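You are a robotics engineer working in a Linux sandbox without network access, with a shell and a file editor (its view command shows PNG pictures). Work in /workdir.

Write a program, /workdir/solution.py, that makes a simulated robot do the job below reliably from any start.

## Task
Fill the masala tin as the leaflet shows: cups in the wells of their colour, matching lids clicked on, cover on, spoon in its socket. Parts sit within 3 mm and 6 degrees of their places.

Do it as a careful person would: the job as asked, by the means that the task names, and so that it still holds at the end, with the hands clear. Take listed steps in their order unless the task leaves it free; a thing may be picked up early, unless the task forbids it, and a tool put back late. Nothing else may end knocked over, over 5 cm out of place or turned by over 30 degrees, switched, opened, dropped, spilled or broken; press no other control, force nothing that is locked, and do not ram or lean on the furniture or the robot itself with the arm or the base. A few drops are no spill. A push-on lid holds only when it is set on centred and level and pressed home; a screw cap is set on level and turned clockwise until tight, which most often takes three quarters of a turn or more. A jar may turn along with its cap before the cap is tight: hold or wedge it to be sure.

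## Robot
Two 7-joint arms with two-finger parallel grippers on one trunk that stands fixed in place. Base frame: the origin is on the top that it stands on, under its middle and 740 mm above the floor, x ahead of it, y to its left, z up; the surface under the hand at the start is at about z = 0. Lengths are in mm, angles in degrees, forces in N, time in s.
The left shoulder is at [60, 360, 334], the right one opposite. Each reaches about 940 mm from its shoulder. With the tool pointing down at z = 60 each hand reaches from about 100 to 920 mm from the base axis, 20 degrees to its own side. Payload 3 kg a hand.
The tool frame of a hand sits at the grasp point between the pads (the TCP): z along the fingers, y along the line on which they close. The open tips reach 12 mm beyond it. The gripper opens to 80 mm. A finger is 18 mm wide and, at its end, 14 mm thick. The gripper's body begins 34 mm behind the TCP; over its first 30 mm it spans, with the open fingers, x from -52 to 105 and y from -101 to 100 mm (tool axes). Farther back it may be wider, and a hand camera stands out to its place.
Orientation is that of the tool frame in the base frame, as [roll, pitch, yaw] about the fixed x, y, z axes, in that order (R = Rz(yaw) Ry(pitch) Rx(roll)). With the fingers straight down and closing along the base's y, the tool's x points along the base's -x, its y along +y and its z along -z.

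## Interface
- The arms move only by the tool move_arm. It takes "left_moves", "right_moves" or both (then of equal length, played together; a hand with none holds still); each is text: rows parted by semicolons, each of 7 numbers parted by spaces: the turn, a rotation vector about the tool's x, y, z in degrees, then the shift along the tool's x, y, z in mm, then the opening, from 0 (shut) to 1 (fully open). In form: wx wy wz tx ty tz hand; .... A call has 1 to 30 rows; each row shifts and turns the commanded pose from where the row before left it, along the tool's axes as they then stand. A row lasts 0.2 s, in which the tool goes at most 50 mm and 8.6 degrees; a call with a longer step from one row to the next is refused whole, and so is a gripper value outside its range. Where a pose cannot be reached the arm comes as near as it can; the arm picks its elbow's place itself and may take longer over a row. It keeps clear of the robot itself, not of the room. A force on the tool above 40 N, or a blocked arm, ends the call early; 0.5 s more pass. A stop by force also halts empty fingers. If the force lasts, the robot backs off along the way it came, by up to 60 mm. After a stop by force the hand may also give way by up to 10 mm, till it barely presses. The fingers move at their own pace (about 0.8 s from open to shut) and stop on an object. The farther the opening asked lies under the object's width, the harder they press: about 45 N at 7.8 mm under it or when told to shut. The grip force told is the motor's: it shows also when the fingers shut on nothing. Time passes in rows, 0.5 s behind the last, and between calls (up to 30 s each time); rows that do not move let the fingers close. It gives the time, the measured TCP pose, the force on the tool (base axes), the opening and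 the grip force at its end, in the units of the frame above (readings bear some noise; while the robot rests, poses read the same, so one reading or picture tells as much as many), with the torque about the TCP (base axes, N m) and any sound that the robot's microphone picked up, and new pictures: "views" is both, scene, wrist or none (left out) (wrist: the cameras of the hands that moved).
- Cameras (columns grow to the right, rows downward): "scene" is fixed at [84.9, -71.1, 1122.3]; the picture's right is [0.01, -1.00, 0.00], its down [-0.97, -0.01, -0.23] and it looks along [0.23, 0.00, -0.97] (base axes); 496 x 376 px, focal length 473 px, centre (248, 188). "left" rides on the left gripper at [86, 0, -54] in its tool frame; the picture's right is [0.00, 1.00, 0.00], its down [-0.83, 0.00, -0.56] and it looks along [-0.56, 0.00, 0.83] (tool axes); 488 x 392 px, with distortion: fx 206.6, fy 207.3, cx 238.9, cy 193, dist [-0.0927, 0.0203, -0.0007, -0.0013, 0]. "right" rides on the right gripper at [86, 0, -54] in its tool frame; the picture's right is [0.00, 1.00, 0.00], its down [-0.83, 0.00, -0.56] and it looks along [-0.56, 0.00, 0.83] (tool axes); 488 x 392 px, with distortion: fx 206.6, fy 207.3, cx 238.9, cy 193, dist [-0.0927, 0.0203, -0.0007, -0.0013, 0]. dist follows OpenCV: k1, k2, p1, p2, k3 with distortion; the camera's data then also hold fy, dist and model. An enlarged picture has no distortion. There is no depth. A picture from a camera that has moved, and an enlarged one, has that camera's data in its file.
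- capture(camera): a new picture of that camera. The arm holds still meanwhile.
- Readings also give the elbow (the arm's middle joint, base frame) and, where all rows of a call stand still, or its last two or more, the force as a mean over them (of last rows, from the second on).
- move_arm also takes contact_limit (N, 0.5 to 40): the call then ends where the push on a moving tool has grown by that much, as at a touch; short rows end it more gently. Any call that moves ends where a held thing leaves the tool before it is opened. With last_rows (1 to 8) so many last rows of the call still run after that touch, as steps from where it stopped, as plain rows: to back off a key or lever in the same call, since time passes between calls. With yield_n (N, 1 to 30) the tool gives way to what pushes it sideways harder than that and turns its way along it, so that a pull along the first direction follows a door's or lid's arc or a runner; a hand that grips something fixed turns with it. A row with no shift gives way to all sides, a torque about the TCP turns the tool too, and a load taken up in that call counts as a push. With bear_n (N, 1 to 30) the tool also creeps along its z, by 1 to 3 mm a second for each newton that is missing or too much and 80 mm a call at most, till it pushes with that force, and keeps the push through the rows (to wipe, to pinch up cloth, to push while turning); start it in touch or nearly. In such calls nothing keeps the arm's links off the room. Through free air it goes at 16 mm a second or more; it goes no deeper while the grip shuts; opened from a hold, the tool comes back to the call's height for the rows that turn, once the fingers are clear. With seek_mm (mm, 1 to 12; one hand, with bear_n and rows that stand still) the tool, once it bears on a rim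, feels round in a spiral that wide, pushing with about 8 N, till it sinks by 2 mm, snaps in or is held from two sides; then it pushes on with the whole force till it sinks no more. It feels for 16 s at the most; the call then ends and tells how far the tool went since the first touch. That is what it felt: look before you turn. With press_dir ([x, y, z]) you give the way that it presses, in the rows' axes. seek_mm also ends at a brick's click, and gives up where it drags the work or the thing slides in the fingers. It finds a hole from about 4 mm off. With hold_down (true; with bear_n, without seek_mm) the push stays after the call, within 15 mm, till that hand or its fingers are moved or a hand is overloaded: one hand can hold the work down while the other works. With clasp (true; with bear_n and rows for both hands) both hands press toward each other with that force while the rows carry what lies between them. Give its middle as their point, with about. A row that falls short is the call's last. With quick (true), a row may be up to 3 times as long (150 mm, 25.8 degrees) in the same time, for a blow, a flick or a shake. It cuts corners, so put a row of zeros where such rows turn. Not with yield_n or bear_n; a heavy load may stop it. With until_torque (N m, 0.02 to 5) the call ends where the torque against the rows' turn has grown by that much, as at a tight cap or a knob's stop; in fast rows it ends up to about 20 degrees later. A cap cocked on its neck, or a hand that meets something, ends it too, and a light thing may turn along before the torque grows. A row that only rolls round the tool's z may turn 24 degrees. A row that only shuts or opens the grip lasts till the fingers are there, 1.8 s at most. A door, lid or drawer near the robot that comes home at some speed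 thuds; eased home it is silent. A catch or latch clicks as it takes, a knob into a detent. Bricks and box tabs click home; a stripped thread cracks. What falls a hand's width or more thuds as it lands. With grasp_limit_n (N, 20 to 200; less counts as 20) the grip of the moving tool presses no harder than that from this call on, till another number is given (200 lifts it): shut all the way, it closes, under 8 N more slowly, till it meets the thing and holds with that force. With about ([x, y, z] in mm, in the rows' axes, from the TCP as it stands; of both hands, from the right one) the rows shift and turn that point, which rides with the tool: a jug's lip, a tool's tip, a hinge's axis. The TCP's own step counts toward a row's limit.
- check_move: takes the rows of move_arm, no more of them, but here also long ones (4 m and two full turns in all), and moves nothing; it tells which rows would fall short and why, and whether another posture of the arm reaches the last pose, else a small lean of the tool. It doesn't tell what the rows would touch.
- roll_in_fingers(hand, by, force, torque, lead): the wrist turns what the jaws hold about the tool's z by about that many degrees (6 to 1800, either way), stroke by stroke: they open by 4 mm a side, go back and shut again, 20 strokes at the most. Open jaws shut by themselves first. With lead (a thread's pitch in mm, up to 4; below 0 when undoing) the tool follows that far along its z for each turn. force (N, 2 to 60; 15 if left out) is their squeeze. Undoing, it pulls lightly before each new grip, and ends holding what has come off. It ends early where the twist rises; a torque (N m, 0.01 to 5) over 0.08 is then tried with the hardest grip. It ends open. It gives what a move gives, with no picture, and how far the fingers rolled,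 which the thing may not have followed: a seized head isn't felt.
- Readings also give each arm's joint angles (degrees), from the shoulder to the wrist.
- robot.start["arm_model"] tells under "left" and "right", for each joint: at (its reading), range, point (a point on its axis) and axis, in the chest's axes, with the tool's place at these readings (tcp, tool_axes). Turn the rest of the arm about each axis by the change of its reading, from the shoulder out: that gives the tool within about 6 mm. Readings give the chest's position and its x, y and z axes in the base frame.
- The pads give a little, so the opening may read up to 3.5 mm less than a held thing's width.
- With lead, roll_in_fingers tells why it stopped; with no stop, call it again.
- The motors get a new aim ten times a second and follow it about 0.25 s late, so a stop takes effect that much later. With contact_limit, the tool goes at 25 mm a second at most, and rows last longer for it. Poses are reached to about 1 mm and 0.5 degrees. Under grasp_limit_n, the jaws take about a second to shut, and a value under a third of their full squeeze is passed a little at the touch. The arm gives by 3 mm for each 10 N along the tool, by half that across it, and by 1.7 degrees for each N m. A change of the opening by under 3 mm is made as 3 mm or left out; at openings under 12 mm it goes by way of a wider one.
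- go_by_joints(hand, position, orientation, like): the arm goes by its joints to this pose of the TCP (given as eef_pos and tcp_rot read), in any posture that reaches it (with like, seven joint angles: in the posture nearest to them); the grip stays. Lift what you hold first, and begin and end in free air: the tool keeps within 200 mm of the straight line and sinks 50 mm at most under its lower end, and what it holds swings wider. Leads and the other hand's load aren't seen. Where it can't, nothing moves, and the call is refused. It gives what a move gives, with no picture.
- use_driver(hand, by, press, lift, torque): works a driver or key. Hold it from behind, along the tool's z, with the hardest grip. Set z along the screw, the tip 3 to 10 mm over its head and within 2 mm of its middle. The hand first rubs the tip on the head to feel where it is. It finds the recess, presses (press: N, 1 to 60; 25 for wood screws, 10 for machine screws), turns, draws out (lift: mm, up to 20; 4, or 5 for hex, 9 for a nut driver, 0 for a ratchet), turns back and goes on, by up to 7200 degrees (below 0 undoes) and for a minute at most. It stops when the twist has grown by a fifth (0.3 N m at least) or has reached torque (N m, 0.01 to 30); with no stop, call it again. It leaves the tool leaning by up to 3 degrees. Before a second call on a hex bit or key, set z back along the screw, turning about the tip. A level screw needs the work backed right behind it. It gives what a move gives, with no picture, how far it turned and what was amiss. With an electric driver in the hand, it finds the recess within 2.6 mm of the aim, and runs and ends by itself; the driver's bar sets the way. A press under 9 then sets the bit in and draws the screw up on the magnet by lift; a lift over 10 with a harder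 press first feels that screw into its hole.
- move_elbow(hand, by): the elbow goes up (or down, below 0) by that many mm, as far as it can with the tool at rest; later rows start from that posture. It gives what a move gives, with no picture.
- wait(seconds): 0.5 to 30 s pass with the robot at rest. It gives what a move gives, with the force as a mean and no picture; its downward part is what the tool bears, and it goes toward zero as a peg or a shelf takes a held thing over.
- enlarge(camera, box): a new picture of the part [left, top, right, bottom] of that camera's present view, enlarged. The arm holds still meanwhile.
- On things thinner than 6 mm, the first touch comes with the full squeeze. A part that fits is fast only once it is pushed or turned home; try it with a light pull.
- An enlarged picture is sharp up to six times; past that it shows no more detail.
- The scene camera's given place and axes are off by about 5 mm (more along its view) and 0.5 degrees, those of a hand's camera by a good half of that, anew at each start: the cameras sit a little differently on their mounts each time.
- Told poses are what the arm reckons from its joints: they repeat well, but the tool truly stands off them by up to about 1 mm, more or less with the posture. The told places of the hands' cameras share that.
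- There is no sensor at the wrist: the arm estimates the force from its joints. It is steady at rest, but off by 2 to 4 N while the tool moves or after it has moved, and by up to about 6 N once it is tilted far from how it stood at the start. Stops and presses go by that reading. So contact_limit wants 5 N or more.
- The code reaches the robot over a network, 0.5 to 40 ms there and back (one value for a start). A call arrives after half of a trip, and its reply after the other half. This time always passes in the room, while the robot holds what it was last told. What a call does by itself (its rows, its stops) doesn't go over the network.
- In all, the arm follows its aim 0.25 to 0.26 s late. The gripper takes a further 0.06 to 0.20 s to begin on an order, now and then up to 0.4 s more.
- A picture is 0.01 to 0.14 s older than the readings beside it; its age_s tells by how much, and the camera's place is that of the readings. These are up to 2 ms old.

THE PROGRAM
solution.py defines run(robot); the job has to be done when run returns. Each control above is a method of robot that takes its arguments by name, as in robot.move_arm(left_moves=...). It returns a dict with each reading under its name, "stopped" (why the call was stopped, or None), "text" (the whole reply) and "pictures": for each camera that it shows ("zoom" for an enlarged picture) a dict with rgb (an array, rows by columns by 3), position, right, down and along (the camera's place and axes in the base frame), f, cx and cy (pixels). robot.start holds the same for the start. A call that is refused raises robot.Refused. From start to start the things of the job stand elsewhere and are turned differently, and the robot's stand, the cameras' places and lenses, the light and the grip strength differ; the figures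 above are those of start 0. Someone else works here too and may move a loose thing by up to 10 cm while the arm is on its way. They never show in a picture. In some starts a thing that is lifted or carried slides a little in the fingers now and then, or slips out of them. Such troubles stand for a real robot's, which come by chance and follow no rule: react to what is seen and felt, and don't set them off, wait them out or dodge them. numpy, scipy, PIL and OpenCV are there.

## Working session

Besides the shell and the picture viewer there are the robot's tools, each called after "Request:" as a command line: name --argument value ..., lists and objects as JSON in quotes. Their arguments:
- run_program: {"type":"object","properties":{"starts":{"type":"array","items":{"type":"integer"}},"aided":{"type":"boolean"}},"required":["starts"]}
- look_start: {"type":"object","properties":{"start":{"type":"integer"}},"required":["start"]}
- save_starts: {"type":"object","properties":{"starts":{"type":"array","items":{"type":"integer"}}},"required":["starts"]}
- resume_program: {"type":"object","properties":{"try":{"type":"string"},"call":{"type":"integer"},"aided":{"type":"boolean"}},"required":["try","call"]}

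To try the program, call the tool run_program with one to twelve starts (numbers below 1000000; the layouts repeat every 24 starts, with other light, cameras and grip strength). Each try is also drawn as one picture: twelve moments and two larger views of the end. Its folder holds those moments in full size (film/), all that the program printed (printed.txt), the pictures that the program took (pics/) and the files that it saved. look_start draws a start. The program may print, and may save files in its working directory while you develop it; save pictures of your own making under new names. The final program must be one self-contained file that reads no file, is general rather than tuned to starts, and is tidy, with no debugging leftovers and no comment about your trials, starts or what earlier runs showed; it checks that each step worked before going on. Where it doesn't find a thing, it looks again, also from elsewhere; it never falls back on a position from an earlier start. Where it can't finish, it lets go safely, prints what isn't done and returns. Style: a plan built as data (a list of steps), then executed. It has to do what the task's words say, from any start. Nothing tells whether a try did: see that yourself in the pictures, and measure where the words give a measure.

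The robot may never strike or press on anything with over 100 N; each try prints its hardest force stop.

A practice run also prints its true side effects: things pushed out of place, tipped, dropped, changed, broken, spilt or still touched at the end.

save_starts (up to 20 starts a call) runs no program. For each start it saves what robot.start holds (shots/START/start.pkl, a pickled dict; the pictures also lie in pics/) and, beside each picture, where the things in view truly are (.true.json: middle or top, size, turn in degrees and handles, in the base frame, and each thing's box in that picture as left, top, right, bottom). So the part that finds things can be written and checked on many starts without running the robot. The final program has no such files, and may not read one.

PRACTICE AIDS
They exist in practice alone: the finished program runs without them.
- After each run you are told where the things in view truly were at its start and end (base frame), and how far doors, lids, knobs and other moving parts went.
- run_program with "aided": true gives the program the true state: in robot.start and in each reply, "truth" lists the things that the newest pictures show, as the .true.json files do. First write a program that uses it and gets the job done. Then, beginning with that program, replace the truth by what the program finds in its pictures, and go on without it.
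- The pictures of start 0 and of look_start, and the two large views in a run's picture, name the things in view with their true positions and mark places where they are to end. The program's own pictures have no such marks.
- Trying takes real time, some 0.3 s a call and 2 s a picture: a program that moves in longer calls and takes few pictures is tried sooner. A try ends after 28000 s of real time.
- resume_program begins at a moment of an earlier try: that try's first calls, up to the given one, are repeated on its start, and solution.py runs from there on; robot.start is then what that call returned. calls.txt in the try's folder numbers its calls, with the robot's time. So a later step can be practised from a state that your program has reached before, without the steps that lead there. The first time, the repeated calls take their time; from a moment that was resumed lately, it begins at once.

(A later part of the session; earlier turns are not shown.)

```bash
cd /workdir && wc -l src/*.py && cat src/00_head.py src/10_kin.py src/20_bench.py
```

```text
   110 src/00_head.py
   223 src/10_kin.py
   193 src/20_bench.py
   157 src/30_arm.py
   272 src/40_plan.py
   308 src/50_view.py
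   106 src/55_chart.py
   233 src/60_eyes.py
   351 src/70_job.py
  1953 total
"""Fill the masala tin as its leaflet shows: cups, lids, cover, spoon.

The job is the list PLAN at the end of this file.  Each step finds its part with
the hand cameras, plans a clear way for one arm, moves the part and then checks
the result; a step that failed is tried again from what the cameras show then.

Lengths are in mm, angles in degrees.  A pose is (x, y, z, heading, pitch): the
heading is the way the hand's camera looks, and a positive pitch leans the hand
away from its camera's side, so that the camera rises.
"""
from contextlib import contextmanager
from copy import copy, deepcopy
from dataclasses import dataclass, replace
from itertools import product

import cv2
import numpy as np
from scipy.ndimage import maximum_filter
from scipy.optimize import linear_sum_assignment
from scipy.spatial.transform import Rotation

# ------------------------------------------------------------------ the parts

CUP_RADIUS, CUP_LIP, CUP_HEIGHT = 24.5, 23.2, 42.0
LID_RADIUS, LID_PLUG, LID_TOP, LID_KNOB, LID_HEIGHT, PLUG_RADIUS = 25.2, 6.0, 10.0, 7.0, 24.0, 20.5
LID_SEAT = 40.0                      # underside of a lid that is home on a cup in the tin
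TIN_RADIUS, TIN_LEDGE = 114.0, 16.0
RIM_RADIUS, RIM_BORE, RIM_TOP = 108.0, 105.0, 30.0
WELL_RING, WELL_RADIUS, WELL_TOP, WELL_FLOOR, LABEL_RADIUS = 69.0, 25.5, 14.0, 4.0, 23.2
SOCKET_ARM, SOCKET_RADIUS, SOCKET_BORE, SOCKET_TOP, SOCKET_FLOOR = 132.0, 10.5, 6.75, 36.0, 4.0
COVER_RADIUS, COVER_WINDOW, COVER_TOP, COVER_KNOB, COVER_HEIGHT = 112.5, 95.5, 60.0, 15.0, 86.0
HANDLE_END, BOWL_MIDDLE, BOWL_END = -40.0, 50.0, 65.0           # along the spoon, from the middle of its handle
HANDLE_RADIUS, BOWL_LENGTH, BOWL_WIDTH, BOWL_RIM = 6.0, 31.0, 23.0, 2.5
TAPER = (HANDLE_END, 2.0, 35.0), (HANDLE_RADIUS, HANDLE_RADIUS, 4.3)
LEAFLET_LEAN, LEAFLET_HEIGHT = 0.58, 270.0      # it recedes by LEAN for each mm of height
LEAFLET_WIDTH = 420.0
TABLE_BESIDE, WALL_BESIDE, WALL_BEHIND = 560.0, 920.0, 270.0      # safe room from the middle of the leaflet's foot

# Tones (see View) of each spice's paint seen from above, of that paint on a cup's wall, and of the spice itself.
PAINTS = {
    "masala": ((0.42, 0.66, 0.86), (0.09, 0.27, 0.44), (0.10, -0.24, -0.69)),          # white
    "fennel": ((-0.45, 0.23, 0.02), (-0.85, -0.30, -0.62), (-0.11, 0.14, -0.09)),      # green
    "chilli": ((0.30, -0.45, -0.30), (-0.21, -0.90, -0.92), (0.05, -0.69, -0.74)),     # red
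    "turmeric": ((0.52, 0.63, -0.17), (0.04, 0.06, -0.88), (0.40, 0.36, -0.90)),       # yellow
    "coriander": ((-0.45, 0.05, 0.75), (-0.94, -0.54, 0.07), (-0.04, 0.02, -0.16)),    # blue
    "cumin": ((-0.66, -0.45, -0.25), (-0.97, -0.92, -0.82), (-0.41, -0.35, -0.45)),    # black
    "mustard": ((-0.13, -0.18, 0.59), (-0.56, -0.71, -0.01), (-0.79, -0.78, -0.65)),   # purple
}
WOOD = (0.15, 0.08, -0.03)

SIDES = ("left", "right")
FULL_OPENING, LOOSE = 80.0, 9.0      # the fingers let go by opening LOOSE wider than a thing


class Trouble(Exception):
    """A step went otherwise than planned; it may be tried again."""


class Refusal(Trouble):
    """The robot refused a call, and nothing moved."""


def unit(angle):
    """Level unit vector(s) at this bearing."""
    angle = np.radians(angle)
    return np.stack([np.cos(angle), np.sin(angle)], -1)


def bearing(vector):
    return np.degrees(np.arctan2(vector[..., 1], vector[..., 0]))


def wrap(angle):
    return (np.asarray(angle) + 180.0) % 360.0 - 180.0


def length(vector):
    return np.linalg.norm(vector, axis=-1)


def at_height(xy, z):
    xy = np.asarray(xy, float)
    return np.concatenate([xy, np.broadcast_to(z, xy.shape[:-1])[..., None]], -1)


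def ring(radius, z, count):
    """Points round a level circle about the origin."""
    return at_height(radius * unit(np.arange(count) * 360.0 / count), z)


WELLS = np.vstack([(0, 0), WELL_RING * unit(np.arange(30, 360, 60))])      # in the tin's axes, with its socket along x


def raised(pose, height):
    return pose + np.multiply.outer(height, [0, 0, 1, 0, 0])


def tool_axes(pose):
    """Rotation matrices (the tool's axes as columns) of poses."""
    heading, pitch = np.radians(pose[..., 3]), np.radians(pose[..., 4])
    ch, sh, cp, sp = np.cos(heading), np.sin(heading), np.cos(pitch), np.sin(pitch)
    return np.stack([np.stack([-ch * cp, -sh * cp, sp], -1),
                     np.stack([-sh, ch, 0 * ch], -1),
                     np.stack([-ch * sp, -sh * sp, -cp], -1)], -1)


def pose_of(position, axes):
    return np.r_[position, bearing(axes[:2, 1]) - 90, np.degrees(np.arctan2(axes[2, 0], -axes[2, 2]))]


# ------------------------------------------------------ arm model and clearance

BODY_MARGIN, THING_MARGIN, JOINT_MARGIN = 22.0, 2.0, 3.0
FREE_HEIGHT = 104.0                  # a TCP this high passes over all that stands on the table
SHOULDER_ROOM = 208.0                # the robot keeps a wrist this far from the other arm's shoulder
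AMPLE = 25.0                         # more slack than this is no better

# Spheres (x, y, z, radius) that wrap the gripper's body and camera, in tool axes.
PALM = np.array([(0, y, -52, 19) for y in np.linspace(-85, 85, 9)]
                + [(0, y, -78, 25) for y in np.linspace(-77, 77, 5)]
                + [(0, y, -117, 24) for y in (-72, 78)]
                + [(-37, 0, -60, 22), (52, 0, -73, 11), (88, 0, -55, 21)], float)
# The post between the arms: its foot and bracket, then its leaning pole.
POST_FOOT = np.array([(*xy, z, 22) for xy in 34 * unit(np.arange(0, 360, 30)) for z in (5, 28)] + [(0, 0, 60, 32)]
                     + [(x, y, 99, 15) for x in range(-90, 51, 20) for y in (-13, 13)], float)
POST_POLE = np.array([(-8 - 0.2 * z, 0, z, 24) for z in range(60, 900, 35)], float)
# Styles of posture, as joint angles for a hand straight ahead: elbow up or swivelled, then elbow out or wrist turned in.
PLAIN_STYLES = [(-swivel, 10, swivel, 125, 0, 45, 0) for swivel in (0, -35, 35)]
ODD_STYLES = [np.array(style) * (side, 1, side, 1, side, 1, side) for side in (1, -1)
              for style in ((-60, 75, 65, 160, -80, 100, 60), (-50, 60, 50, 110, -80, 40, 0), (-20, 20, 0, 155, 135, -8, -135))]


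def hand_spheres(opening):
    fingers = [(x, side * (opening / 2 + y), z, radius) for side in (-1, 1)
               for x, y, z, radius in ((-3, 7, 5, 7), (3, 7, 5, 7), (0, 9, -7, 10), (0, 15, -24, 13))]
    return np.vstack([PALM, fingers])


def sphere_gap(these, those):
    """Least gap between two sets of spheres, for each case of the batch."""
    a, b = these[..., :3], those[..., :3]
    squared = (a * a).sum(-1)[..., :, None] + (b * b).sum(-1)[..., None, :] - 2 * a @ np.swapaxes(b, -1, -2)
    return (np.sqrt(np.maximum(squared, 0)) - these[..., :, None, 3] - those[..., None, :, 3]).min((-1, -2))


@dataclass
class Leaflet:
    """The standing leaflet, by the middle of its foot edge, that edge's bearing and half its width."""
    foot: np.ndarray
    along: float
    half: float

    def gap(self, spheres):
        offset = spheres[..., :2] - self.foot
        z = spheres[..., 2]
        before = (LEAFLET_LEAN * z - offset @ unit(self.along - 90)) / np.hypot(1, LEAFLET_LEAN)
        beside = np.abs(offset @ unit(self.along)) - self.half
        apart = np.stack([before, beside, z - LEAFLET_HEIGHT], -1)
        return length(np.maximum(apart, 0)) + np.minimum(apart.max(-1), 0) - spheres[..., 3]


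@dataclass
class Room:
    """What a moving arm has to keep clear of."""
    robot: np.ndarray                # spheres of the other arm and the pole
    shoulder: np.ndarray             # the other arm's shoulder
    columns: np.ndarray              # upright tubes on the table: x, y, bore, radius, top
    leaflet: Leaflet
    margin: float = BODY_MARGIN      # to keep from the robot itself

    def gap(self, spheres):
        """Least gap from the spheres to the things in the room, for each case of the batch."""
        offset = spheres[..., :2] - self.leaflet.foot
        walls = np.minimum(WALL_BEHIND - offset[..., 0], WALL_BESIDE - np.abs(offset[..., 1])) - spheres[..., 3]
        gaps = [walls.min(-1), self.leaflet.gap(spheres).min(-1), sphere_gap(spheres, POST_FOOT)]
        if len(self.columns):
            x, y, bore, radius, top = self.columns.T
            away = np.hypot(spheres[..., 0, None] - x, spheres[..., 1, None] - y)
            beside = np.maximum(np.maximum(away - radius, bore - away), 0)
            above = np.maximum(spheres[..., 2, None] - top, 0)
            gaps.append((np.hypot(beside, above) - spheres[..., 3, None]).min((-1, -2)))
        return np.min(gaps, 0)


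class Chain:
    """One arm's kinematics and shape, for batches of joint angles."""

    def __init__(self, model, chest):
        self.at, self.limits = np.array(model["at"]), np.array(model["range"])
        self.points = np.array(model["point"]) + chest
        self.axes = np.array(model["axis"])
        self.axes /= length(self.axes)[:, None]
        self.cross = np.cross(np.eye(3), self.axes[:, None])
        self.tool = np.eye(4)
        self.tool[:3, :3] = Rotation.from_matrix(np.array(model["tool_axes"]).T).as_matrix()
        self.tool[:3, 3] = np.array(model["tcp"]) + chest
        self.base = self.points[0, :2]
        self.sense = np.sign(self.axes[0, 2])

        shoulder, _, upper, elbow, wrist, _, flange = self.points
        up = -self.tool[:3, 2]
        fore = self.axes[4] * np.sign(self.axes[4] @ (elbow - wrist))
        parts = {
            "base": [(-1, at_height(self.base, z), r) for z, r in ((30, 82), (85, 81), (140, 75), (200, 70), (260, 72))]
                    + [(-1, at_height(self.base + (x, y), 5), 52) for x in (-105, -50) for y in (-45, 45)]
                    + [(0, shoulder + s * self.axes[1], 68) for s in (-58, 0, 58)],
            "upper": [(2, shoulder + t * (upper - shoulder), 62) for t in (0.3, 0.55, 0.8)],
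            "elbow": [(3, elbow + s * self.axes[3], 64) for s in (-50, 50)] + [(4, wrist + d * fore, 60) for d in (310, 240)],
            "wrist": [(4, wrist + d * fore + s * self.axes[5], r) for d, s, r in ((160, 60, 42), (80, 75, 38), (0, 70, 50))]
                     + [(5, wrist, 55)] + [(5, flange + d * up, 46) for d in (160, 100, 40)],
        }
        flat = [(name, *sphere) for name, spheres in parts.items() for sphere in spheres]
        self.part = np.array([name for name, *_ in flat])
        self.link = np.array([link for _, link, _, _ in flat])
        self.centres = np.array([np.r_[centre, 1] for _, _, centre, _ in flat])
        self.radii = np.array([radius for *_, radius in flat], float)

    def links(self, joints):
        """Each link's displacement from the model's posture, then the fixed base's."""
        angle = np.radians(joints - self.at)[..., None, None]
        turn = np.eye(3) + np.sin(angle) * self.cross + (1 - np.cos(angle)) * (self.cross @ self.cross)
        moves = np.tile(np.eye(4), (len(joints), 8, 1, 1))
        moves[:, :7, :3, :3] = turn
        moves[:, :7, :3, 3] = self.points - (turn @ self.points[..., None])[..., 0]
        for i in range(1, 7):
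            moves[:, i] = moves[:, i - 1] @ moves[:, i]
        return moves

    def forward(self, joints):
        return self.links(joints)[:, 6] @ self.tool

    def solve(self, joints, poses, rounds):
        """Least joint motion toward the poses; also tells where they were reached."""
        wanted = tool_axes(poses)
        for i in range(rounds + 1):
            moves = self.links(joints)[:, :7]
            tool = moves[:, 6] @ self.tool
            shift = (poses[:, :3] - tool[:, :3, 3]) / 300
            turn = np.cross(tool[:, :3, :3], wanted, axis=1).sum(-1) / 2
            error = np.hstack([shift, turn])
            if i == rounds or np.abs(error).max() < 1e-3:
                break
            axes = (moves[..., :3, :3] @ self.axes[..., None])[..., 0]
            points = (moves[..., :3, :3] @ self.points[..., None])[..., 0] + moves[..., :3, 3]
            rates = np.concatenate([np.cross(axes, tool[:, None, :3, 3] - points) / 300, axes], -1)
            weights = np.linalg.solve(np.swapaxes(rates, 1, 2) @ rates + 1e-3 * np.eye(6), error[..., None])
            step = np.degrees(rates @ weights)[..., 0]
            step *= np.minimum(1, 25 / (np.abs(step).max(1, keepdims=True) + 1e-9))
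            joints = np.clip(joints + step, *self.limits.T)
        facing = (tool[:, :3, :3] * wanted).sum((1, 2)) > 2
        return joints, facing & (length(error) < 0.012)

    def postures(self, poses, styles):
        """Postures in these styles that reach the poses, and which pose each is for."""
        which = np.repeat(np.arange(len(poses)), len(styles))
        swing, middle = bearing(poses[which, :2] - self.base), self.limits[6].mean()
        seeds = np.tile(np.array(styles, float), (len(poses), 1))
        seeds[:, 0] += self.sense * swing
        seeds[:, 6] = wrap(seeds[:, 6] + self.sense * (swing - poses[which, 3]) - middle) + middle
        joints, reached = self.solve(np.clip(seeds, *self.limits.T), poses[which], 25)
        return joints[reached], which[reached]

    def spheres(self, joints, opening, load=None):
        """Spheres of the arm's links, and of the hand with what it holds."""
        moves = self.links(joints)
        arm = (moves[:, self.link] @ self.centres[..., None])[..., 0]
        arm[..., 3] = self.radii
        local = hand_spheres(opening)
        local = np.broadcast_to(local, (len(joints), *local.shape))
        if load is not None:
            local = np.concatenate([local, np.broadcast_to(load, (len(joints), *load.shape[-2:]))], 1)
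        tool = moves[:, 6] @ self.tool
        centres = local[..., :3] @ np.swapaxes(tool[:, :3, :3], 1, 2) + tool[:, None, :3, 3]
        return arm, np.concatenate([centres, local[..., 3:]], -1)

    def slack(self, joints, room, opening, load=None):
        """How much room these postures leave, in mm or the like; below zero they won't do."""
        arm, hand = self.spheres(joints, opening, load)
        own, bare = arm[:, np.isin(self.part, ("base", "upper"))], hand[:, :len(hand_spheres(opening))]
        outer = np.concatenate([arm[:, self.part == "wrist"], bare], 1)
        limbs = arm[:, self.part != "base"]
        palm = hand[:, :len(PALM)]
        body = np.minimum(sphere_gap(outer, own), sphere_gap(np.concatenate([limbs, bare], 1), room.robot))
        body = np.minimum(body, sphere_gap(palm, arm[:, self.part == "elbow"]))
        body = np.minimum(body, length(arm[:, self.link == 5][:, 0, :3] - room.shoulder) - SHOULDER_ROOM)
        things = np.minimum(room.gap(hand), room.gap(limbs) - 15)
        things = np.minimum(things, (palm[..., 2] - palm[..., 3]).min(1))
        things = np.minimum(things, (limbs[..., 2] - limbs[..., 3]).min(1) - 15)
        if load is not None:
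            held = hand[:, bare.shape[1]:]
            things = np.minimum(things, np.minimum(sphere_gap(held, own), sphere_gap(held, room.robot)) + 8)
        ends = np.minimum(joints - self.limits[:, 0], self.limits[:, 1] - joints).min(1)
        ends = np.minimum(ends, joints[:, 3] - 35)
        return np.min([body - room.margin, 2.5 * (things - THING_MARGIN), 2.5 * (ends - JOINT_MARGIN)], 0).clip(None, AMPLE)

    def sweep(self, joints, ways, room, opening, load=None):
        """Follow a batch of ways (rows of poses) from these postures: the last postures and the least slack."""
        joints = np.array(np.broadcast_to(joints, (len(ways), 7)))
        least = np.full(len(ways), AMPLE)
        if load is not None:
            load = np.broadcast_to(load, (len(ways), *load.shape[-2:]))
        for leg in range(1, ways.shape[1]):
            start, change = ways[:, leg - 1], ways[:, leg] - ways[:, leg - 1]
            steps = int(max(length(change[:, :3]).max() / 30, length(change[:, 3:]).max() / 12)) + 1
            for share in np.arange(1, steps + 1) / steps:
                live = np.flatnonzero(least > -AMPLE)
                if len(live):
                    joints[live], reached = self.solve(joints[live], (start + share * change)[live], 4)
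                    slack = self.slack(joints[live], room, opening, None if load is None else load[live])
                    least[live] = np.minimum(least[live], np.where(reached, slack, -np.inf))
        return joints, least

    def swing(self, starts, ends, room, opening):
        """Least slack of moves by the joints; the tool also has to stay above all that stands on the table."""
        starts, ends = np.broadcast_arrays(np.atleast_2d(starts), np.atleast_2d(ends))
        floor = np.minimum(self.forward(starts)[:, 2, 3], FREE_HEIGHT) - 12
        least = np.full(len(starts), AMPLE)
        for share in np.linspace(0, 1, int(np.abs(ends - starts).max() / 6) + 3)[1:]:
            live = np.flatnonzero(least > -AMPLE)
            if len(live):
                joints = (starts + share * (ends - starts))[live]
                aloft = 2.5 * (self.forward(joints)[:, 2, 3] - floor[live])
                least[live] = np.min([least[live], self.slack(joints, room, opening), aloft], 0)
        return least

    def is_direct(self, start, end):
        """Moved by the joints, the tool stays near the straight line and hardly sinks."""
        tool = self.forward(np.linspace(start, end, 25))[:, :3, 3]
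        offset, line = tool - tool[0], tool[-1] - tool[0]
        along = np.clip(offset @ line / (line @ line + 1e-9), 0, 1)
        return length(offset - np.outer(along, line)).max() < 170 and tool[:, 2].min() > tool[[0, -1], 2].min() - 35


# ------------------------------------------------------------ what lies where

LYING = 60.0                         # a cup or lid that leans more has fallen over


@dataclass
class Hold:
    """How a hand has a thing."""
    offset: tuple                    # the TCP in the thing's axes
    width: float                     # what the fingers read on it
    opening: float                   # the opening that goes round it
    turn: float = 0.0                # the hand's heading and pitch against the thing's
    lean: float = 0.0
    anyhow: bool = False             # it is taken as if it stood upright, and may turn in the fingers

    def fits(self, width, play):
        return abs(width - self.width) < play + 11 * self.anyhow

    def between(self, place, pose):
        """This hold as it is with the thing at the place and the hand at the pose."""
        turn, lean = pose[3:] - place[3:]
        return replace(self, offset=(pose[:3] - place[:3]) @ thing_axes(place), turn=turn, lean=lean)

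    def facing(self, thing, headings):
        """The places that the thing counts as having when taken at these headings; of a slant, the part along each is kept."""
        kind, places = KINDS[thing.kind], turned(thing.place, headings)
        places[:, 4] *= 0 if self.anyhow else unit(places[:, 3] - thing.place[3])[:, 0]
        places[:, :3] += (thing_axes(thing.place) - thing_axes(places)) @ ((0, 0, kind.waist) if self.anyhow else kind.hold.offset)
        return places

    def hand(self, places):
        """The hand's poses that bring the thing to these places."""
        return np.concatenate([places[..., :3] + thing_axes(places) @ self.offset,
                               places[..., 3:] + (self.turn, self.lean)], -1)

    def on(self, thing, headings):
        """The hand's poses that take the thing at these headings."""
        return self.hand(self.facing(thing, headings))

    def place(self, pose):
        """The thing's place with the hand at this pose."""
        place = pose - (0, 0, 0, self.turn, self.lean)
        place[:3] -= thing_axes(place) @ self.offset
        return place

    def load(self, thing):
        """The thing's spheres in tool axes."""
        spheres = thing.spheres()
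        spheres[:, :3] = (spheres[:, :3] - self.offset) @ tool_axes(np.array([0, 0, 0, self.turn, self.lean]))
        return spheres


@dataclass
class Kind:
    """How a kind of thing stands in the way, and how it is handled."""
    columns: tuple                   # upright tubes: distance along its heading, bore, radius, top
    hold: Hold = None                # the usual one
    heights: tuple = ()              # heights to carry it at, the lowest first
    entry: float = 0.0               # how far it sinks into its seat
    zoom: float = 2.0                # how much a close look at it is enlarged
    waist: float = 0.0               # where along its axis its bulk lies
    on_edge: tuple = (13, 30)        # left at this height and slant, it rocks onto its underside

    @property
    def top(self):
        return self.columns[0][3]


KINDS = {
    "tin": Kind(((0, RIM_BORE, TIN_RADIUS, RIM_TOP), (0, 0, RIM_BORE, WELL_TOP), (SOCKET_ARM, 0, SOCKET_RADIUS, SOCKET_TOP))),
    "cup": Kind(((0, 0, CUP_RADIUS, CUP_HEIGHT),),
                Hold((0, 0, 32), 48.5, 59), heights=(66, 104), entry=10, zoom=3, waist=21),
    "lid": Kind(((0, 0, LID_RADIUS, LID_TOP), (0, 0, LID_KNOB, LID_HEIGHT)),
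                Hold((0, 0, 24), 13.2, 36), heights=(76, 104), entry=7, zoom=3, waist=8, on_edge=(34, 66)),
    "cover": Kind(((0, 0, COVER_RADIUS, COVER_TOP), (0, 0, COVER_KNOB, COVER_HEIGHT)),
                  Hold((0, 0, 77), 28.8, 56), heights=(86, 110), entry=15, zoom=1.5, waist=58),
    "spoon": Kind(tuple((along, 0, 8, 6) for along in range(-35, 35, 13)) + ((BOWL_MIDDLE, 0, 16, 8),),
                  Hold((0, 0, 8), 11.5, 46), heights=(70, 100, 140), entry=32),
}


def thing_axes(place):
    """A thing's place is given like a pose, with its z axis up at no pitch."""
    return tool_axes(place) * (-1, 1, -1)


@dataclass(eq=False)
class Thing:
    kind: str
    spice: str = ""
    place: np.ndarray = None         # middle of its underside (the spoon's: of its handle); None if not known
    home: bool = False               # it sits where it belongs, and moves with the tin
    lost: bool = True                # it has to be looked for before its place can be trusted

    @property
    def name(self):
        return f"{self.spice} {self.kind}".strip()

    @property
    def overturned(self):
        return bool(self.spice) and abs(self.place[4]) > LYING

    @property
    def middle(self):
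        return self.place[:3] + thing_axes(self.place) @ KINDS[self.kind].hold.offset

    def columns(self):
        axes = thing_axes(self.place)
        return [(*(self.place[:2] + axes[:2] @ (along, 0, top / 2)), bore, radius,
                 self.place[2] + axes[2] @ (along, 0, top) + radius * abs(axes[2, 0]))
                for along, bore, radius, top in KINDS[self.kind].columns]

    def tubes(self):
        """Its columns as far as they hide other things (x, y, bore, radius, bottom, top); the cover's top is glass."""
        return [(x, y, COVER_WINDOW if radius == COVER_RADIUS else bore, radius, self.place[2], top)
                for x, y, bore, radius, top in self.columns()]

    def spheres(self):
        """Spheres round its outline, in its own axes."""
        if self.kind == "spoon":
            return np.array([(along, 0, 0, radius) for along, _, radius, _ in KINDS["spoon"].columns], float)
        _, _, radius, top = KINDS[self.kind].columns[0]
        centres = np.vstack([ring(radius - 6, z, 8 + int(radius / 4)) for z in {6, max(6, top - 6)}])
        return np.column_stack([centres, np.full(len(centres), 7.0)])


def turned(place, headings):
    """The place at each of these headings."""
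    places = np.tile(np.asarray(place, float), (len(headings), 1))
    places[:, 3] = headings
    return places


class Bench:
    """All that is known of the table."""

    def __init__(self):
        things = [Thing(kind) for kind in ("tin", "cover", "spoon")]
        things += [Thing(kind, spice) for kind in ("cup", "lid") for spice in PAINTS]
        self.things = {thing.name: thing for thing in things}
        self.tin = self.things["tin"]
        self.wells = {}              # the middle of each spice's well, in the tin's axes
        self.leaflet = Leaflet(np.array([570.0, 0.0]), 90.0, 2000.0)    # until it is seen: all across the far side

    def known(self, *without):
        return [thing for thing in self.things.values() if thing.place is not None and thing not in without]

    def trusted(self, *without):
        return [thing for thing in self.known(*without) if not (self.tin if thing.home else thing).lost]

    def lost(self):
        return [thing for thing in self.things.values() if thing.lost]

    def columns(self, *without):
        return np.array([column for thing in self.known(*without) for column in thing.columns()]).reshape(-1, 5)

    def tubes(self, *without):
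        return [tube for thing in self.trusted(*without) for tube in thing.tubes()]

    def home(self, thing):
        """The place where the thing belongs."""
        centre, heading = self.tin.place[:2], self.tin.place[3]
        if thing.kind == "spoon":
            return np.r_[centre + SOCKET_ARM * unit(heading), SOCKET_FLOOR - HANDLE_END, heading, -90]
        if thing.spice:
            centre = centre + thing_axes(self.tin.place)[:2, :2] @ self.wells[thing.spice]
        return np.r_[centre, {"cup": WELL_FLOOR, "lid": LID_SEAT, "cover": TIN_LEDGE}[thing.kind], heading, 0]

    def without(self, thing):
        bench = copy(self)
        bench.things = {name: other for name, other in self.things.items() if other is not thing}
        return bench

    def finished(self):
        """A bench on which only the spoon is still to be put away."""
        bench = Bench()
        bench.leaflet, bench.things["cover"].home = self.leaflet, True
        bench.put(bench.tin, self.tin.place)
        return bench

    def with_tin(self, place):
        bench = deepcopy(self)
        bench.put(bench.tin, place)
        return bench

    def put(self, thing, place):
        """Note a thing's place; what the tin holds goes with it."""
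        thing.place, thing.lost = place, False
        for part in self.things.values():
            if part.home:
                part.place = self.home(part)
```

```bash
cd /workdir && cat src/30_arm.py src/40_plan.py
```

```text
# -------------------------------------------------------------------- one arm

ROW_SHIFT, ROW_TURN, MOST_ROWS = 45.0, 7.5, 30


class Arm:
    """An arm's readings, the pose that it was last told, and its moves."""

    def __init__(self, robot, side):
        self.robot, self.side = robot, side
        self.chain = Chain(robot.start["arm_model"][side], np.array(robot.start["chest position"]))
        self.mount = np.zeros(3)     # how its camera truly sits against its told place
        self.opening = FULL_OPENING
        self.held = self.hold = None
        self.snapped = False
        self.way_out = None          # while the hand is down among the things: where it goes back to
        self.pose = np.zeros(5)
        self.read(robot.start)
        self.take_stock()

    def read(self, reply):
        self.joints = np.array(reply[f"{self.side}_joint angles"])
        self.width = reply[f"{self.side}_gripper_width"]
        self.force = np.array(reply[f"{self.side}_contact_force"])
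        self.axes = Rotation.from_euler("xyz", reply[f"{self.side}_tcp_rot"], degrees=True).as_matrix()
        self.measured = self.unwound(pose_of(reply[f"{self.side}_eef_pos"], self.axes))

    def take_stock(self):
        """After a stop the next rows begin where the arm stands."""
        self.pose, self.told_axes = self.measured.copy(), self.axes

    def call(self, control, **arguments):
        try:
            reply = getattr(self.robot, control)(**arguments)
        except self.robot.Refused as refusal:
            raise Refusal(f"the {self.side} arm refused: {refusal}") from refusal
        if f"{self.side}_eef_pos" in reply:
            self.read(reply)
        self.snapped |= "heard: snap" in reply["text"]
        return reply

    def unwound(self, poses):
        """The poses with whole turns added, so that the first has about the hand's heading."""
        return poses + (0, 0, 0, 360 * np.round((self.pose[3] - np.atleast_2d(poses)[0, 3]) / 360), 0)

    def rows(self, way, shift, turn):
        """Rows from the told pose through the poses of the way, with the pose after each."""
        askew = Rotation.from_matrix(tool_axes(self.pose).T @ self.told_axes).as_rotvec(degrees=True)
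        squaring = np.linspace(1, 0, int(length(askew) / turn + 0.9) + 1)
        poses = [self.pose] * len(squaring)
        for goal in way:
            change = goal - poses[-1]
            count = int(max(length(change[:3]) / shift, np.abs(change[3:]).sum() / turn)) + 1
            poses += list(poses[-1] + np.outer(np.arange(1, count + 1) / count, change))
        poses = np.array(poses)
        axes = tool_axes(poses)
        axes[:len(squaring)] = axes[0] @ Rotation.from_rotvec(np.outer(squaring, askew), degrees=True).as_matrix()
        turns = Rotation.from_matrix(np.swapaxes(axes[:-1], 1, 2) @ axes[1:]).as_rotvec(degrees=True)
        shifts = np.einsum("ni,nij->nj", np.diff(poses[:, :3], axis=0), axes[:-1])
        rows = np.column_stack([turns, shifts, np.full(len(turns), self.opening / FULL_OPENING)])
        return [" ".join(f"{value:.3f}" for value in row) for row in rows], poses[1:]

    def in_reach(self, way):
        rows, _ = self.rows(way, 400, 60)
        return "every row is in reach" in self.call("check_move", **{f"{self.side}_moves": ";".join(rows)})["text"]

    def slide(self, *way, shift=ROW_SHIFT, touch=None):
        """Go straight through these poses. With touch (N) it ends at a contact, and tells whether it did."""
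        rows, poses = self.rows(way, shift, ROW_TURN)
        options = {} if touch is None else {"contact_limit": touch}
        for first in range(0, len(rows), MOST_ROWS):
            start, self.pose = self.pose, poses[first:first + MOST_ROWS][-1]
            self.told_axes = tool_axes(self.pose)
            reply = self.call("move_arm", **{f"{self.side}_moves": ";".join(rows[first:first + MOST_ROWS])}, **options)
            short = "out of reach" in reply["text"] and length(self.measured - self.pose) > 4
            held_up = reply["stopped"] or (short and "out of reach")
            if "on the row's line" in reply["text"]:
                leg = self.pose - start
                self.pose = start + leg * ((self.measured - start)[:3] @ leg[:3]) / (leg[:3] @ leg[:3])
            elif held_up:
                self.take_stock()
            self.check_grip()
            if reply["stopped"] and touch is not None:
                return True
            if held_up:
                raise Trouble(f"the {self.side} arm was held up: {held_up}")
        return False

    def withdraw(self):
        if self.way_out is not None:
            self.slide(self.way_out, shift=20)
            self.way_out = None

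    def swing(self, goal):
        """Go to this posture by the joints, in as few calls as the robot takes; where it takes none, slide."""
        path = list(np.linspace(self.joints, goal, int(np.abs(goal - self.joints).max() / 12) + 2)[1:])
        while path:
            count = len(path)
            while count and not (self.chain.is_direct(self.joints, path[count - 1]) and self.go_by_joints(path[count - 1])):
                count = count * 2 // 3
            if not count:
                tool = self.chain.forward(path[0][None])[0]
                self.slide(self.unwound(pose_of(tool[:3, 3], tool[:3, :3])))
            del path[:count or 1]

    def go_by_joints(self, joints):
        tool = self.chain.forward(joints[None])[0]
        try:
            reply = self.call("go_by_joints", hand=self.side, position=tool[:3, 3].tolist(), like=joints.tolist(),
                              orientation=Rotation.from_matrix(tool[:3, :3]).as_euler("xyz", degrees=True).tolist())
        except Refusal:
            return False
        self.take_stock()
        if reply["stopped"] or length(self.measured[:3] - tool[:3, 3]) > 6:
            raise Trouble(f"the {self.side} arm was held up: {reply['stopped'] or 'out of reach'}")
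        return True

    def fingers(self, opening):
        if opening != self.opening:
            self.opening = opening
            self.call("move_arm", **{f"{self.side}_moves": f"0 0 0 0 0 0 {opening / FULL_OPENING:.3f}"})

    def grip(self, thing, place, hold):
        """Shut the fingers on the thing at this place; tells whether they met something of its width."""
        opening = self.opening
        self.fingers(0)
        if not hold.fits(self.width, 3):
            self.fingers(opening)
            return False
        self.held, self.hold, self.way_out = thing, hold.between(place, self.measured), None
        self.hold.offset[1] = 0
        return True

    @property
    def slipped(self):
        return self.held is not None and not self.hold.fits(self.width, 5)

    def check_grip(self):
        if self.slipped:
            raise Trouble(f"the {self.held.name} slipped")

    def press(self, force, seek=None):
        """Push straight down, feeling round for the seat if seek (mm) is given, and ease off."""
        def bear(force, rows, **options):
            options[f"{self.side}_moves"] = ";".join([f"0 0 0 0 0 0 {self.opening / FULL_OPENING:.3f}"] * rows)
            self.call("move_arm", bear_n=force, press_dir=(-self.told_axes[2]).tolist(), **options)

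        if seek:
            bear(force, 2, seek_mm=seek)
        else:
            bear(force, 10)
        if self.force[2] > 6:
            bear(2, 4)
        self.take_stock()
        self.check_grip()


# ------------------------------------------------------------------- planning

HOVER, LAST_LOOK = 76.0, 30.0        # a hand looks at a thing from this far before taking it
PARK = np.array([340.0, 500.0, 600.0, 25.0, 0.0])
SHY = 10.0                           # the robot keeps its arms this much farther apart than from itself
MIRROR = {"left": np.array([1, 1, 1, 1, 1]), "right": np.array([1, -1, 1, -1, 1])}
ALL_ROUND = np.arange(0, 360, 15)
LEANS = (0, 15, -15, 30, -30, 45, 55)
SKEWS = np.array([0, 20, -20, 40, -40])      # taken this far askew, the spoon turns into line as the fingers shut
MEETING = np.array([450.0, -20.0, 200.0, 90.0, -45.0])      # where the spoon is held out to the left hand
BY_THE_BOWL = Hold((BOWL_MIDDLE, 0, 0), BOWL_WIDTH, BOWL_WIDTH + 30, lean=90)


def backed(poses, distance, lowest=FREE_HEIGHT):
    """The poses drawn back along the fingers."""
    poses = poses - distance * np.concatenate([tool_axes(poses)[..., 2], np.zeros(poses.shape[:-1] + (2,))], -1)
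    return raised(poses, np.maximum(lowest - poses[..., 2], 0))


def on_edge(thing, places):
    """The thing tipped either way at these places: a hand can turn it nearly upright, or from upside down onto its side."""
    height, slant = KINDS[thing.kind].on_edge
    if abs(thing.place[4]) > slant + 95:
        height, slant = 37, 110
    return np.vstack([places + (0, 0, height, 0, side * slant) for side in (-1, 1)])


def holds_on(thing):
    """The holds by which a thing can be laid elsewhere the right way up, the plainest first."""
    kind, slant = KINDS[thing.kind], thing.place[4]
    usual = kind.hold.offset
    if thing.kind == "spoon":
        return [replace(kind.hold, offset=np.add(usual, (0, 0, lean / 30)), turn=turn, lean=lean)
                for lean in (0, 15, 30) for turn in (0, 180)]
    if thing.overturned:        # by its waist, where a lid is as wide as a cup
        return [Hold((0, 0, kind.waist) - 5 * tool_axes(np.array([0, 0, 0, 0, lean]))[:, 2], 49, 59, lean=lean)
                for lean in (slant - 15, slant - 25, slant, 50 - slant, 35 - slant)]
    return [replace(kind.hold, offset=np.add(usual, (np.clip(lean / 5, -6, 6), 0, abs(lean) / 20)), lean=lean) for lean in LEANS]


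@dataclass
class Transfer:
    """One way to take a thing and bring it somewhere."""
    arm: Arm
    hold: Hold
    heading: float                   # the heading that the thing counts as having when it is taken
    posture: np.ndarray              # from which the hand looks at it and goes down to it
    way: np.ndarray                  # the hand's poses: lifted, on the way, over the goal, at the goal
    merit: float


class Planner:
    """Finds clear ways for one arm at a time, while the other is parked."""

    def __init__(self, arms, bench):
        self.arms, self.bench = arms, bench
        self.parked = {arm: arm.chain.postures((PARK * MIRROR[arm.side])[None], PLAIN_STYLES)[0][0] for arm in arms}
        stops = np.array([(x, y, 300, heading, 0) for x, y in ((380, -40), (400, 250), (400, 500), (290, 600))
                          for heading in range(0, 360, 60)], float)
        self.stops = {arm: arm.chain.postures(stops * MIRROR[arm.side], PLAIN_STYLES[:1])[0] for arm in arms}
        self.styles, self.margin = PLAIN_STYLES, BODY_MARGIN
        self.failed = []             # arms and grasp poses that came to nothing

    def other(self, arm):
        return next(other for other in self.arms if other is not arm)

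    def room(self, arm, *without, parked=True):
        other = self.other(arm)
        spheres = other.chain.spheres((self.parked[other] if parked else other.joints)[None], FULL_OPENING)
        robot = np.vstack([POST_POLE, np.hstack(spheres)[0] + (0, 0, 0, SHY)])
        return Room(robot, other.chain.points[1], self.bench.columns(*without, arm.held, other.held), self.bench.leaflet, self.margin)

    def route(self, arm, goal, margin):
        """Postures through which the empty hand gets to this one, by up to two stops, or None."""
        chain, stops = arm.chain, self.stops[arm]
        room = replace(self.room(arm, parked=False), margin=margin)
        needed = min(0, chain.slack(np.array([arm.joints, goal]), room, arm.opening).min() - 2)
        if chain.swing(arm.joints, goal, room, arm.opening)[0] > needed:
            return [goal]
        firsts = np.flatnonzero(chain.swing(arm.joints, stops, room, arm.opening) > needed)
        lasts = np.flatnonzero(chain.swing(goal, stops, room, arm.opening) > needed)
        pairs = sorted(product(firsts, lasts), key=lambda pair: np.abs(
            np.diff([arm.joints, *stops[list(pair)], goal], axis=0)).max(1).sum() + 60 * (pair[0] != pair[1]))
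        for first, last in pairs[:40]:
            if first == last or chain.swing(stops[first], stops[last], room, arm.opening)[0] > 0:
                return [stops[i] for i in dict.fromkeys((first, last))] + [goal]
        return None

    def is_clear(self, arm, way, thing, opening):
        """The hand can slide through these poses, by what is known now."""
        room = replace(self.room(arm, thing), margin=0)
        return arm.chain.sweep(arm.joints, np.array([[arm.pose, *way]]), room, opening)[1][0] > -5

    def outlook(self, arm, poses, parked=True):
        """The best clear posture at one of these poses, or None."""
        joints, which = arm.chain.postures(poses, PLAIN_STYLES)
        if not len(joints):
            return None
        slack = arm.chain.slack(joints, self.room(arm, parked=parked), FULL_OPENING)
        merit = np.where(slack > 0, np.minimum(slack, 12) - 0.5 * which - np.abs(joints[:, 2]) / 30, -np.inf)
        return joints[merit.argmax()] if slack.max() > 0 else None

    def grasps(self, arm, thing, hold, headings):
        """Clear ways down to the thing, the best first: headings, postures over it and at it, slack."""
        poses = hold.on(thing, headings)
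        fresh = [not any(arm is tried and length((pose - bad)[:3]) < 20 and abs(wrap(pose[3] - bad[3])) < 50
                         and abs(pose[4] - bad[4]) < 5 for tried, bad in self.failed) for pose in poses]
        poses, headings = poses[fresh], np.asarray(headings)[fresh]
        above, which = arm.chain.postures(backed(poses, HOVER), self.styles) if len(poses) else ([], [])
        if not len(which):
            return []
        room, opening = self.room(arm, thing), hold.opening
        at, slack = arm.chain.sweep(above, np.stack([backed(poses, HOVER), poses], 1)[which], room, opening)
        slack = np.minimum(slack, arm.chain.slack(above, room, opening))
        best = {which[i]: i for i in np.argsort(slack - np.abs(above[:, 2]) / 20) if slack[i] > 0}
        ease = np.abs(above[:, 6] - arm.chain.limits[6].mean()) / 25
        return [(headings[which[i]], above[i], at[i], slack[i]) for i in sorted(best.values(), key=lambda i: ease[i] - slack[i])]

    def carry(self, arm, thing, hold, joints, starts, goals):
        """For hands that hold the thing at the starts: the best way of each to one of the goals, and its merit."""
        chain, room, load = arm.chain, self.room(arm, thing), hold.load(thing)
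        ends = hold.hand(goals)
        postures, which = chain.postures(ends, self.styles)
        good = np.unique(which[chain.slack(postures, room, hold.width + LOOSE) > 0]) if len(which) else []
        ways, merits = np.zeros((len(starts), 4, 5)), np.full(len(starts), -np.inf)
        if not len(good):
            return ways, merits
        # Each end at the heading that keeps the wrist within its turn, and for each start the least turns only.
        ends, goals = ends[good], goals[good]
        swing = bearing(ends[:, :2] - chain.base) - bearing(starts[:, None, :2] - chain.base)
        roll = (joints[:, 6, None] - chain.limits[6].mean()) * chain.sense
        turn = roll + wrap(swing) - wrap(roll + swing - (ends[:, 3] - starts[:, 3, None]))
        order = np.argsort(np.abs(turn), axis=1)
        order = order[:, np.unique(np.linspace(0, len(ends) - 1, 8).astype(int))]
        start, end = np.repeat(np.arange(len(starts)), order.shape[1]), order.ravel()
        last = ends[end]
        last[:, 3] = starts[start, 3] + turn[start, end]
        bottoms = np.array([hold.place(pose)[2] for pose in starts])
        for rank, (height, bend) in enumerate(product(KINDS[thing.kind].heights, (None, 0.0, 0.6))):
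            lifted = raised(starts[start], np.maximum(height - bottoms[start], 0))
            over = raised(last, np.maximum(height - goals[end, 2], 0))
            between = (lifted + over) / 2
            if bend is not None:
                between = lifted + bend * (over - lifted)
                between[:, 0] = np.maximum(between[:, 0], 370)
            way = np.stack([starts[start], lifted, between, over, last], 1)
            moved, rising = chain.sweep(joints[start], way[:, :2], room, hold.width)
            moved, passing = chain.sweep(moved, way[:, 1:4], room, hold.width, load)
            live = np.flatnonzero(np.minimum(rising, passing) > 0)
            if len(live):
                slack = chain.sweep(moved[live], way[live, 3:], room, hold.width + LOOSE)[1]
                slack = np.min([slack, rising[live], passing[live]], 0)
                for i, merit in zip(live, np.where(slack > 0, slack - np.abs(turn[start, end][live]) / 40 - rank, -np.inf)):
                    if merit > merits[start[i]]:
                        ways[start[i]], merits[start[i]] = way[i, 1:], merit
            if merits.max() > 8 - rank:
                break
        return ways, merits

    def transfer(self, thing, holds, goals, arms=None):
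        """The best way to bring the thing to one of the goals, or None; earlier holds are preferred."""
        square = SKEWS if thing.kind == "spoon" else ALL_ROUND[np.abs(thing.place[4] * unit(ALL_ROUND)[:, 1]) < 10]
        nearest = sorted(arms or self.arms, key=lambda arm: length(thing.place[:2] - arm.chain.base))
        options = []
        for (rank, hold), arm in product(enumerate(holds), nearest):
            grasps = self.grasps(arm, thing, hold, thing.place[3] + (ALL_ROUND if hold.anyhow else square))[:8]
            if grasps:
                heading, above, at, slack = map(np.array, zip(*grasps))
                ways, merits = self.carry(arm, thing, hold, at, hold.on(thing, heading), goals)
                merits += 2 * np.minimum(slack, 15) - np.arange(len(slack)) / 2 - 3 * rank
                merits -= np.abs(heading - thing.place[3]) / 4 * (thing.kind == "spoon")
                options += [Transfer(arm, hold, heading[i], above[i], ways[i], merits[i])
                            for i in np.flatnonzero(np.isfinite(merits))]
            if any(option.merit > 33 - 3 * rank for option in options):
                break
        return max(options, key=lambda option: option.merit, default=None)

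    def homeward(self, thing):
        """The best way to bring the thing straight to where it belongs (the spoon: to the other hand), or None."""
        home, holds = self.bench.home(thing), [KINDS[thing.kind].hold]
        if thing.kind != "spoon":
            return self.transfer(thing, holds, turned(home, home[3] + ALL_ROUND))
        options = [(-np.inf, None)]
        for taker in self.arms:
            meeting = MEETING * MIRROR[taker.side]
            transfer = self.transfer(thing, holds, meeting[None], [self.other(taker)])
            if transfer:
                pose = BY_THE_BOWL.hand(meeting)
                merit = self.carry(taker, thing, BY_THE_BOWL, self.outlook(taker, pose[None])[None], pose[None], home[None])[1][0]
                options.append((min(transfer.merit, 30 + merit), transfer))
        return max(options, key=lambda option: option[0])[1]

    def onward(self, arm, goals):
        """A way on which the hand brings what it holds to one of these places, or None."""
        for margin in (BODY_MARGIN, BODY_MARGIN - 12) if len(goals) else ():
            with self.supposing(margin=margin):
                ways, merits = self.carry(arm, arm.held, arm.hold, arm.joints[None], arm.pose[None], goals)
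            if np.isfinite(merits[0]):
                return ways[0]
        return None

    def resting_places(self, thing, serves=lambda place: True):
        """Places that serve, at a few free spots on the table near the thing, some within each arm's reach."""
        leaflet, others = self.bench.leaflet, self.bench.columns(thing)
        grid = np.array(list(product(range(200, 620, 30), range(-540, 541, 30)))) + (0, leaflet.foot[1])
        headings, free = ALL_ROUND[::3], np.inf
        for along, _, radius, _ in KINDS[thing.kind].columns:
            points = grid[:, None] + along * unit(headings)
            gaps = [(length(points[..., None, :] - others[:, :2]) - others[:, 3]).min(-1),
                    leaflet.gap(at_height(at_height(points, 0), 0)) - 30, TABLE_BESIDE - np.abs(points[..., 1] - leaflet.foot[1])]
            free = np.minimum(free, np.min(gaps, 0) - radius)
        reach = np.array([length(grid - arm.chain.base) for arm in self.arms])
        risk = sum(np.maximum(300 - length(grid - other.place[:2]), 0) for other in self.bench.known(thing) if other.lost)
        order = np.argsort(length(grid - thing.place[:2]) - 4 * np.minimum(free.max(1), 65) + 3 * risk)
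        found, tried = [], []
        for handy in (reach < 660) & (reach.min(0) > 330) & (free.max(1) > 24):
            enough, most = len(found) + 2, len(tried) + 9
            for i in order[handy[order]]:
                if len(found) < enough and len(tried) < most and all(length(grid[i] - other) > 70 for other in tried):
                    tried.append(grid[i])
                    places = turned(np.r_[grid[i], HANDLE_RADIUS * (thing.kind == "spoon"), 0, 0], headings[free[i] > 24])
                    places = list(filter(serves, places)) if thing.kind == "spoon" else list(places) * serves(places[0])
                    found += [places] if places else []
        return np.array(sum(found, [])).reshape(-1, 5)

    @contextmanager
    def supposing(self, **changes):
        """Plan with another bench, other styles or another margin for a while."""
        were = {name: getattr(self, name) for name in changes}
        vars(self).update(changes)
        try:
            yield
        finally:
            vars(self).update(were)

    def is_handy(self, thing):
        """It can be brought straight home from where it is, when its turn comes."""
        with self.supposing(bench=self.bench.finished() if thing.kind == "spoon" else self.bench):
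            transfer = self.homeward(thing)
        return bool(transfer and (thing.kind != "spoon" or transfer.merit > 35))

    def aside(self, thing):
        """The best way to bring a thing that is awkward to take to a place where it is not, or None."""
        with self.supposing(bench=self.bench.without(thing)):
            goals = self.resting_places(thing, lambda place: self.is_handy(replace(thing, place=place)))
        ways = [(holds_on(thing), on_edge(thing, goals) if thing.overturned else goals)]
        if thing.spice and thing.place[4] > 8:
            ways.append(([Hold((0, 0, KINDS[thing.kind].waist + short), 53, opening, anyhow=True)
                          for opening in (69, 62) for short in (2, 7)], goals))
        for (holds, goals), odd in product(ways, (False, True)):
            with self.supposing(styles=PLAIN_STYLES + ODD_STYLES * odd, margin=BODY_MARGIN - 10 * odd):
                transfer = self.transfer(thing, holds, goals) if len(goals) else None
            if transfer:
                return transfer
        return None

    def in_the_way(self, thing):
        """The open cups and loose lids that stand where the fingers would go, the worst first."""
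        fingers = thing.middle[:2] + 35 * unit(thing.place[3] + np.array([90, -90]))
        gaps = {other: length(other.place[:2] - fingers).min() for other in self.bench.known()
                if other.spice not in ("", thing.spice) and not self.bench.things[f"{other.spice} lid"].home}
        return sorted((other for other in gaps if gaps[other] < 65), key=gaps.get)

    def put_away(self, arm):
        """A way on which the hand brings what it holds to a free spot on the table; failing that, straight down."""
        thing = arm.held
        thing.place = arm.hold.place(arm.measured)
        goals = self.resting_places(thing)
        way = self.onward(arm, on_edge(thing, goals) if abs(arm.hold.lean) > LYING else goals)
        return np.array([arm.pose, raised(arm.pose, -thing.place[2])]) if way is None else way
```

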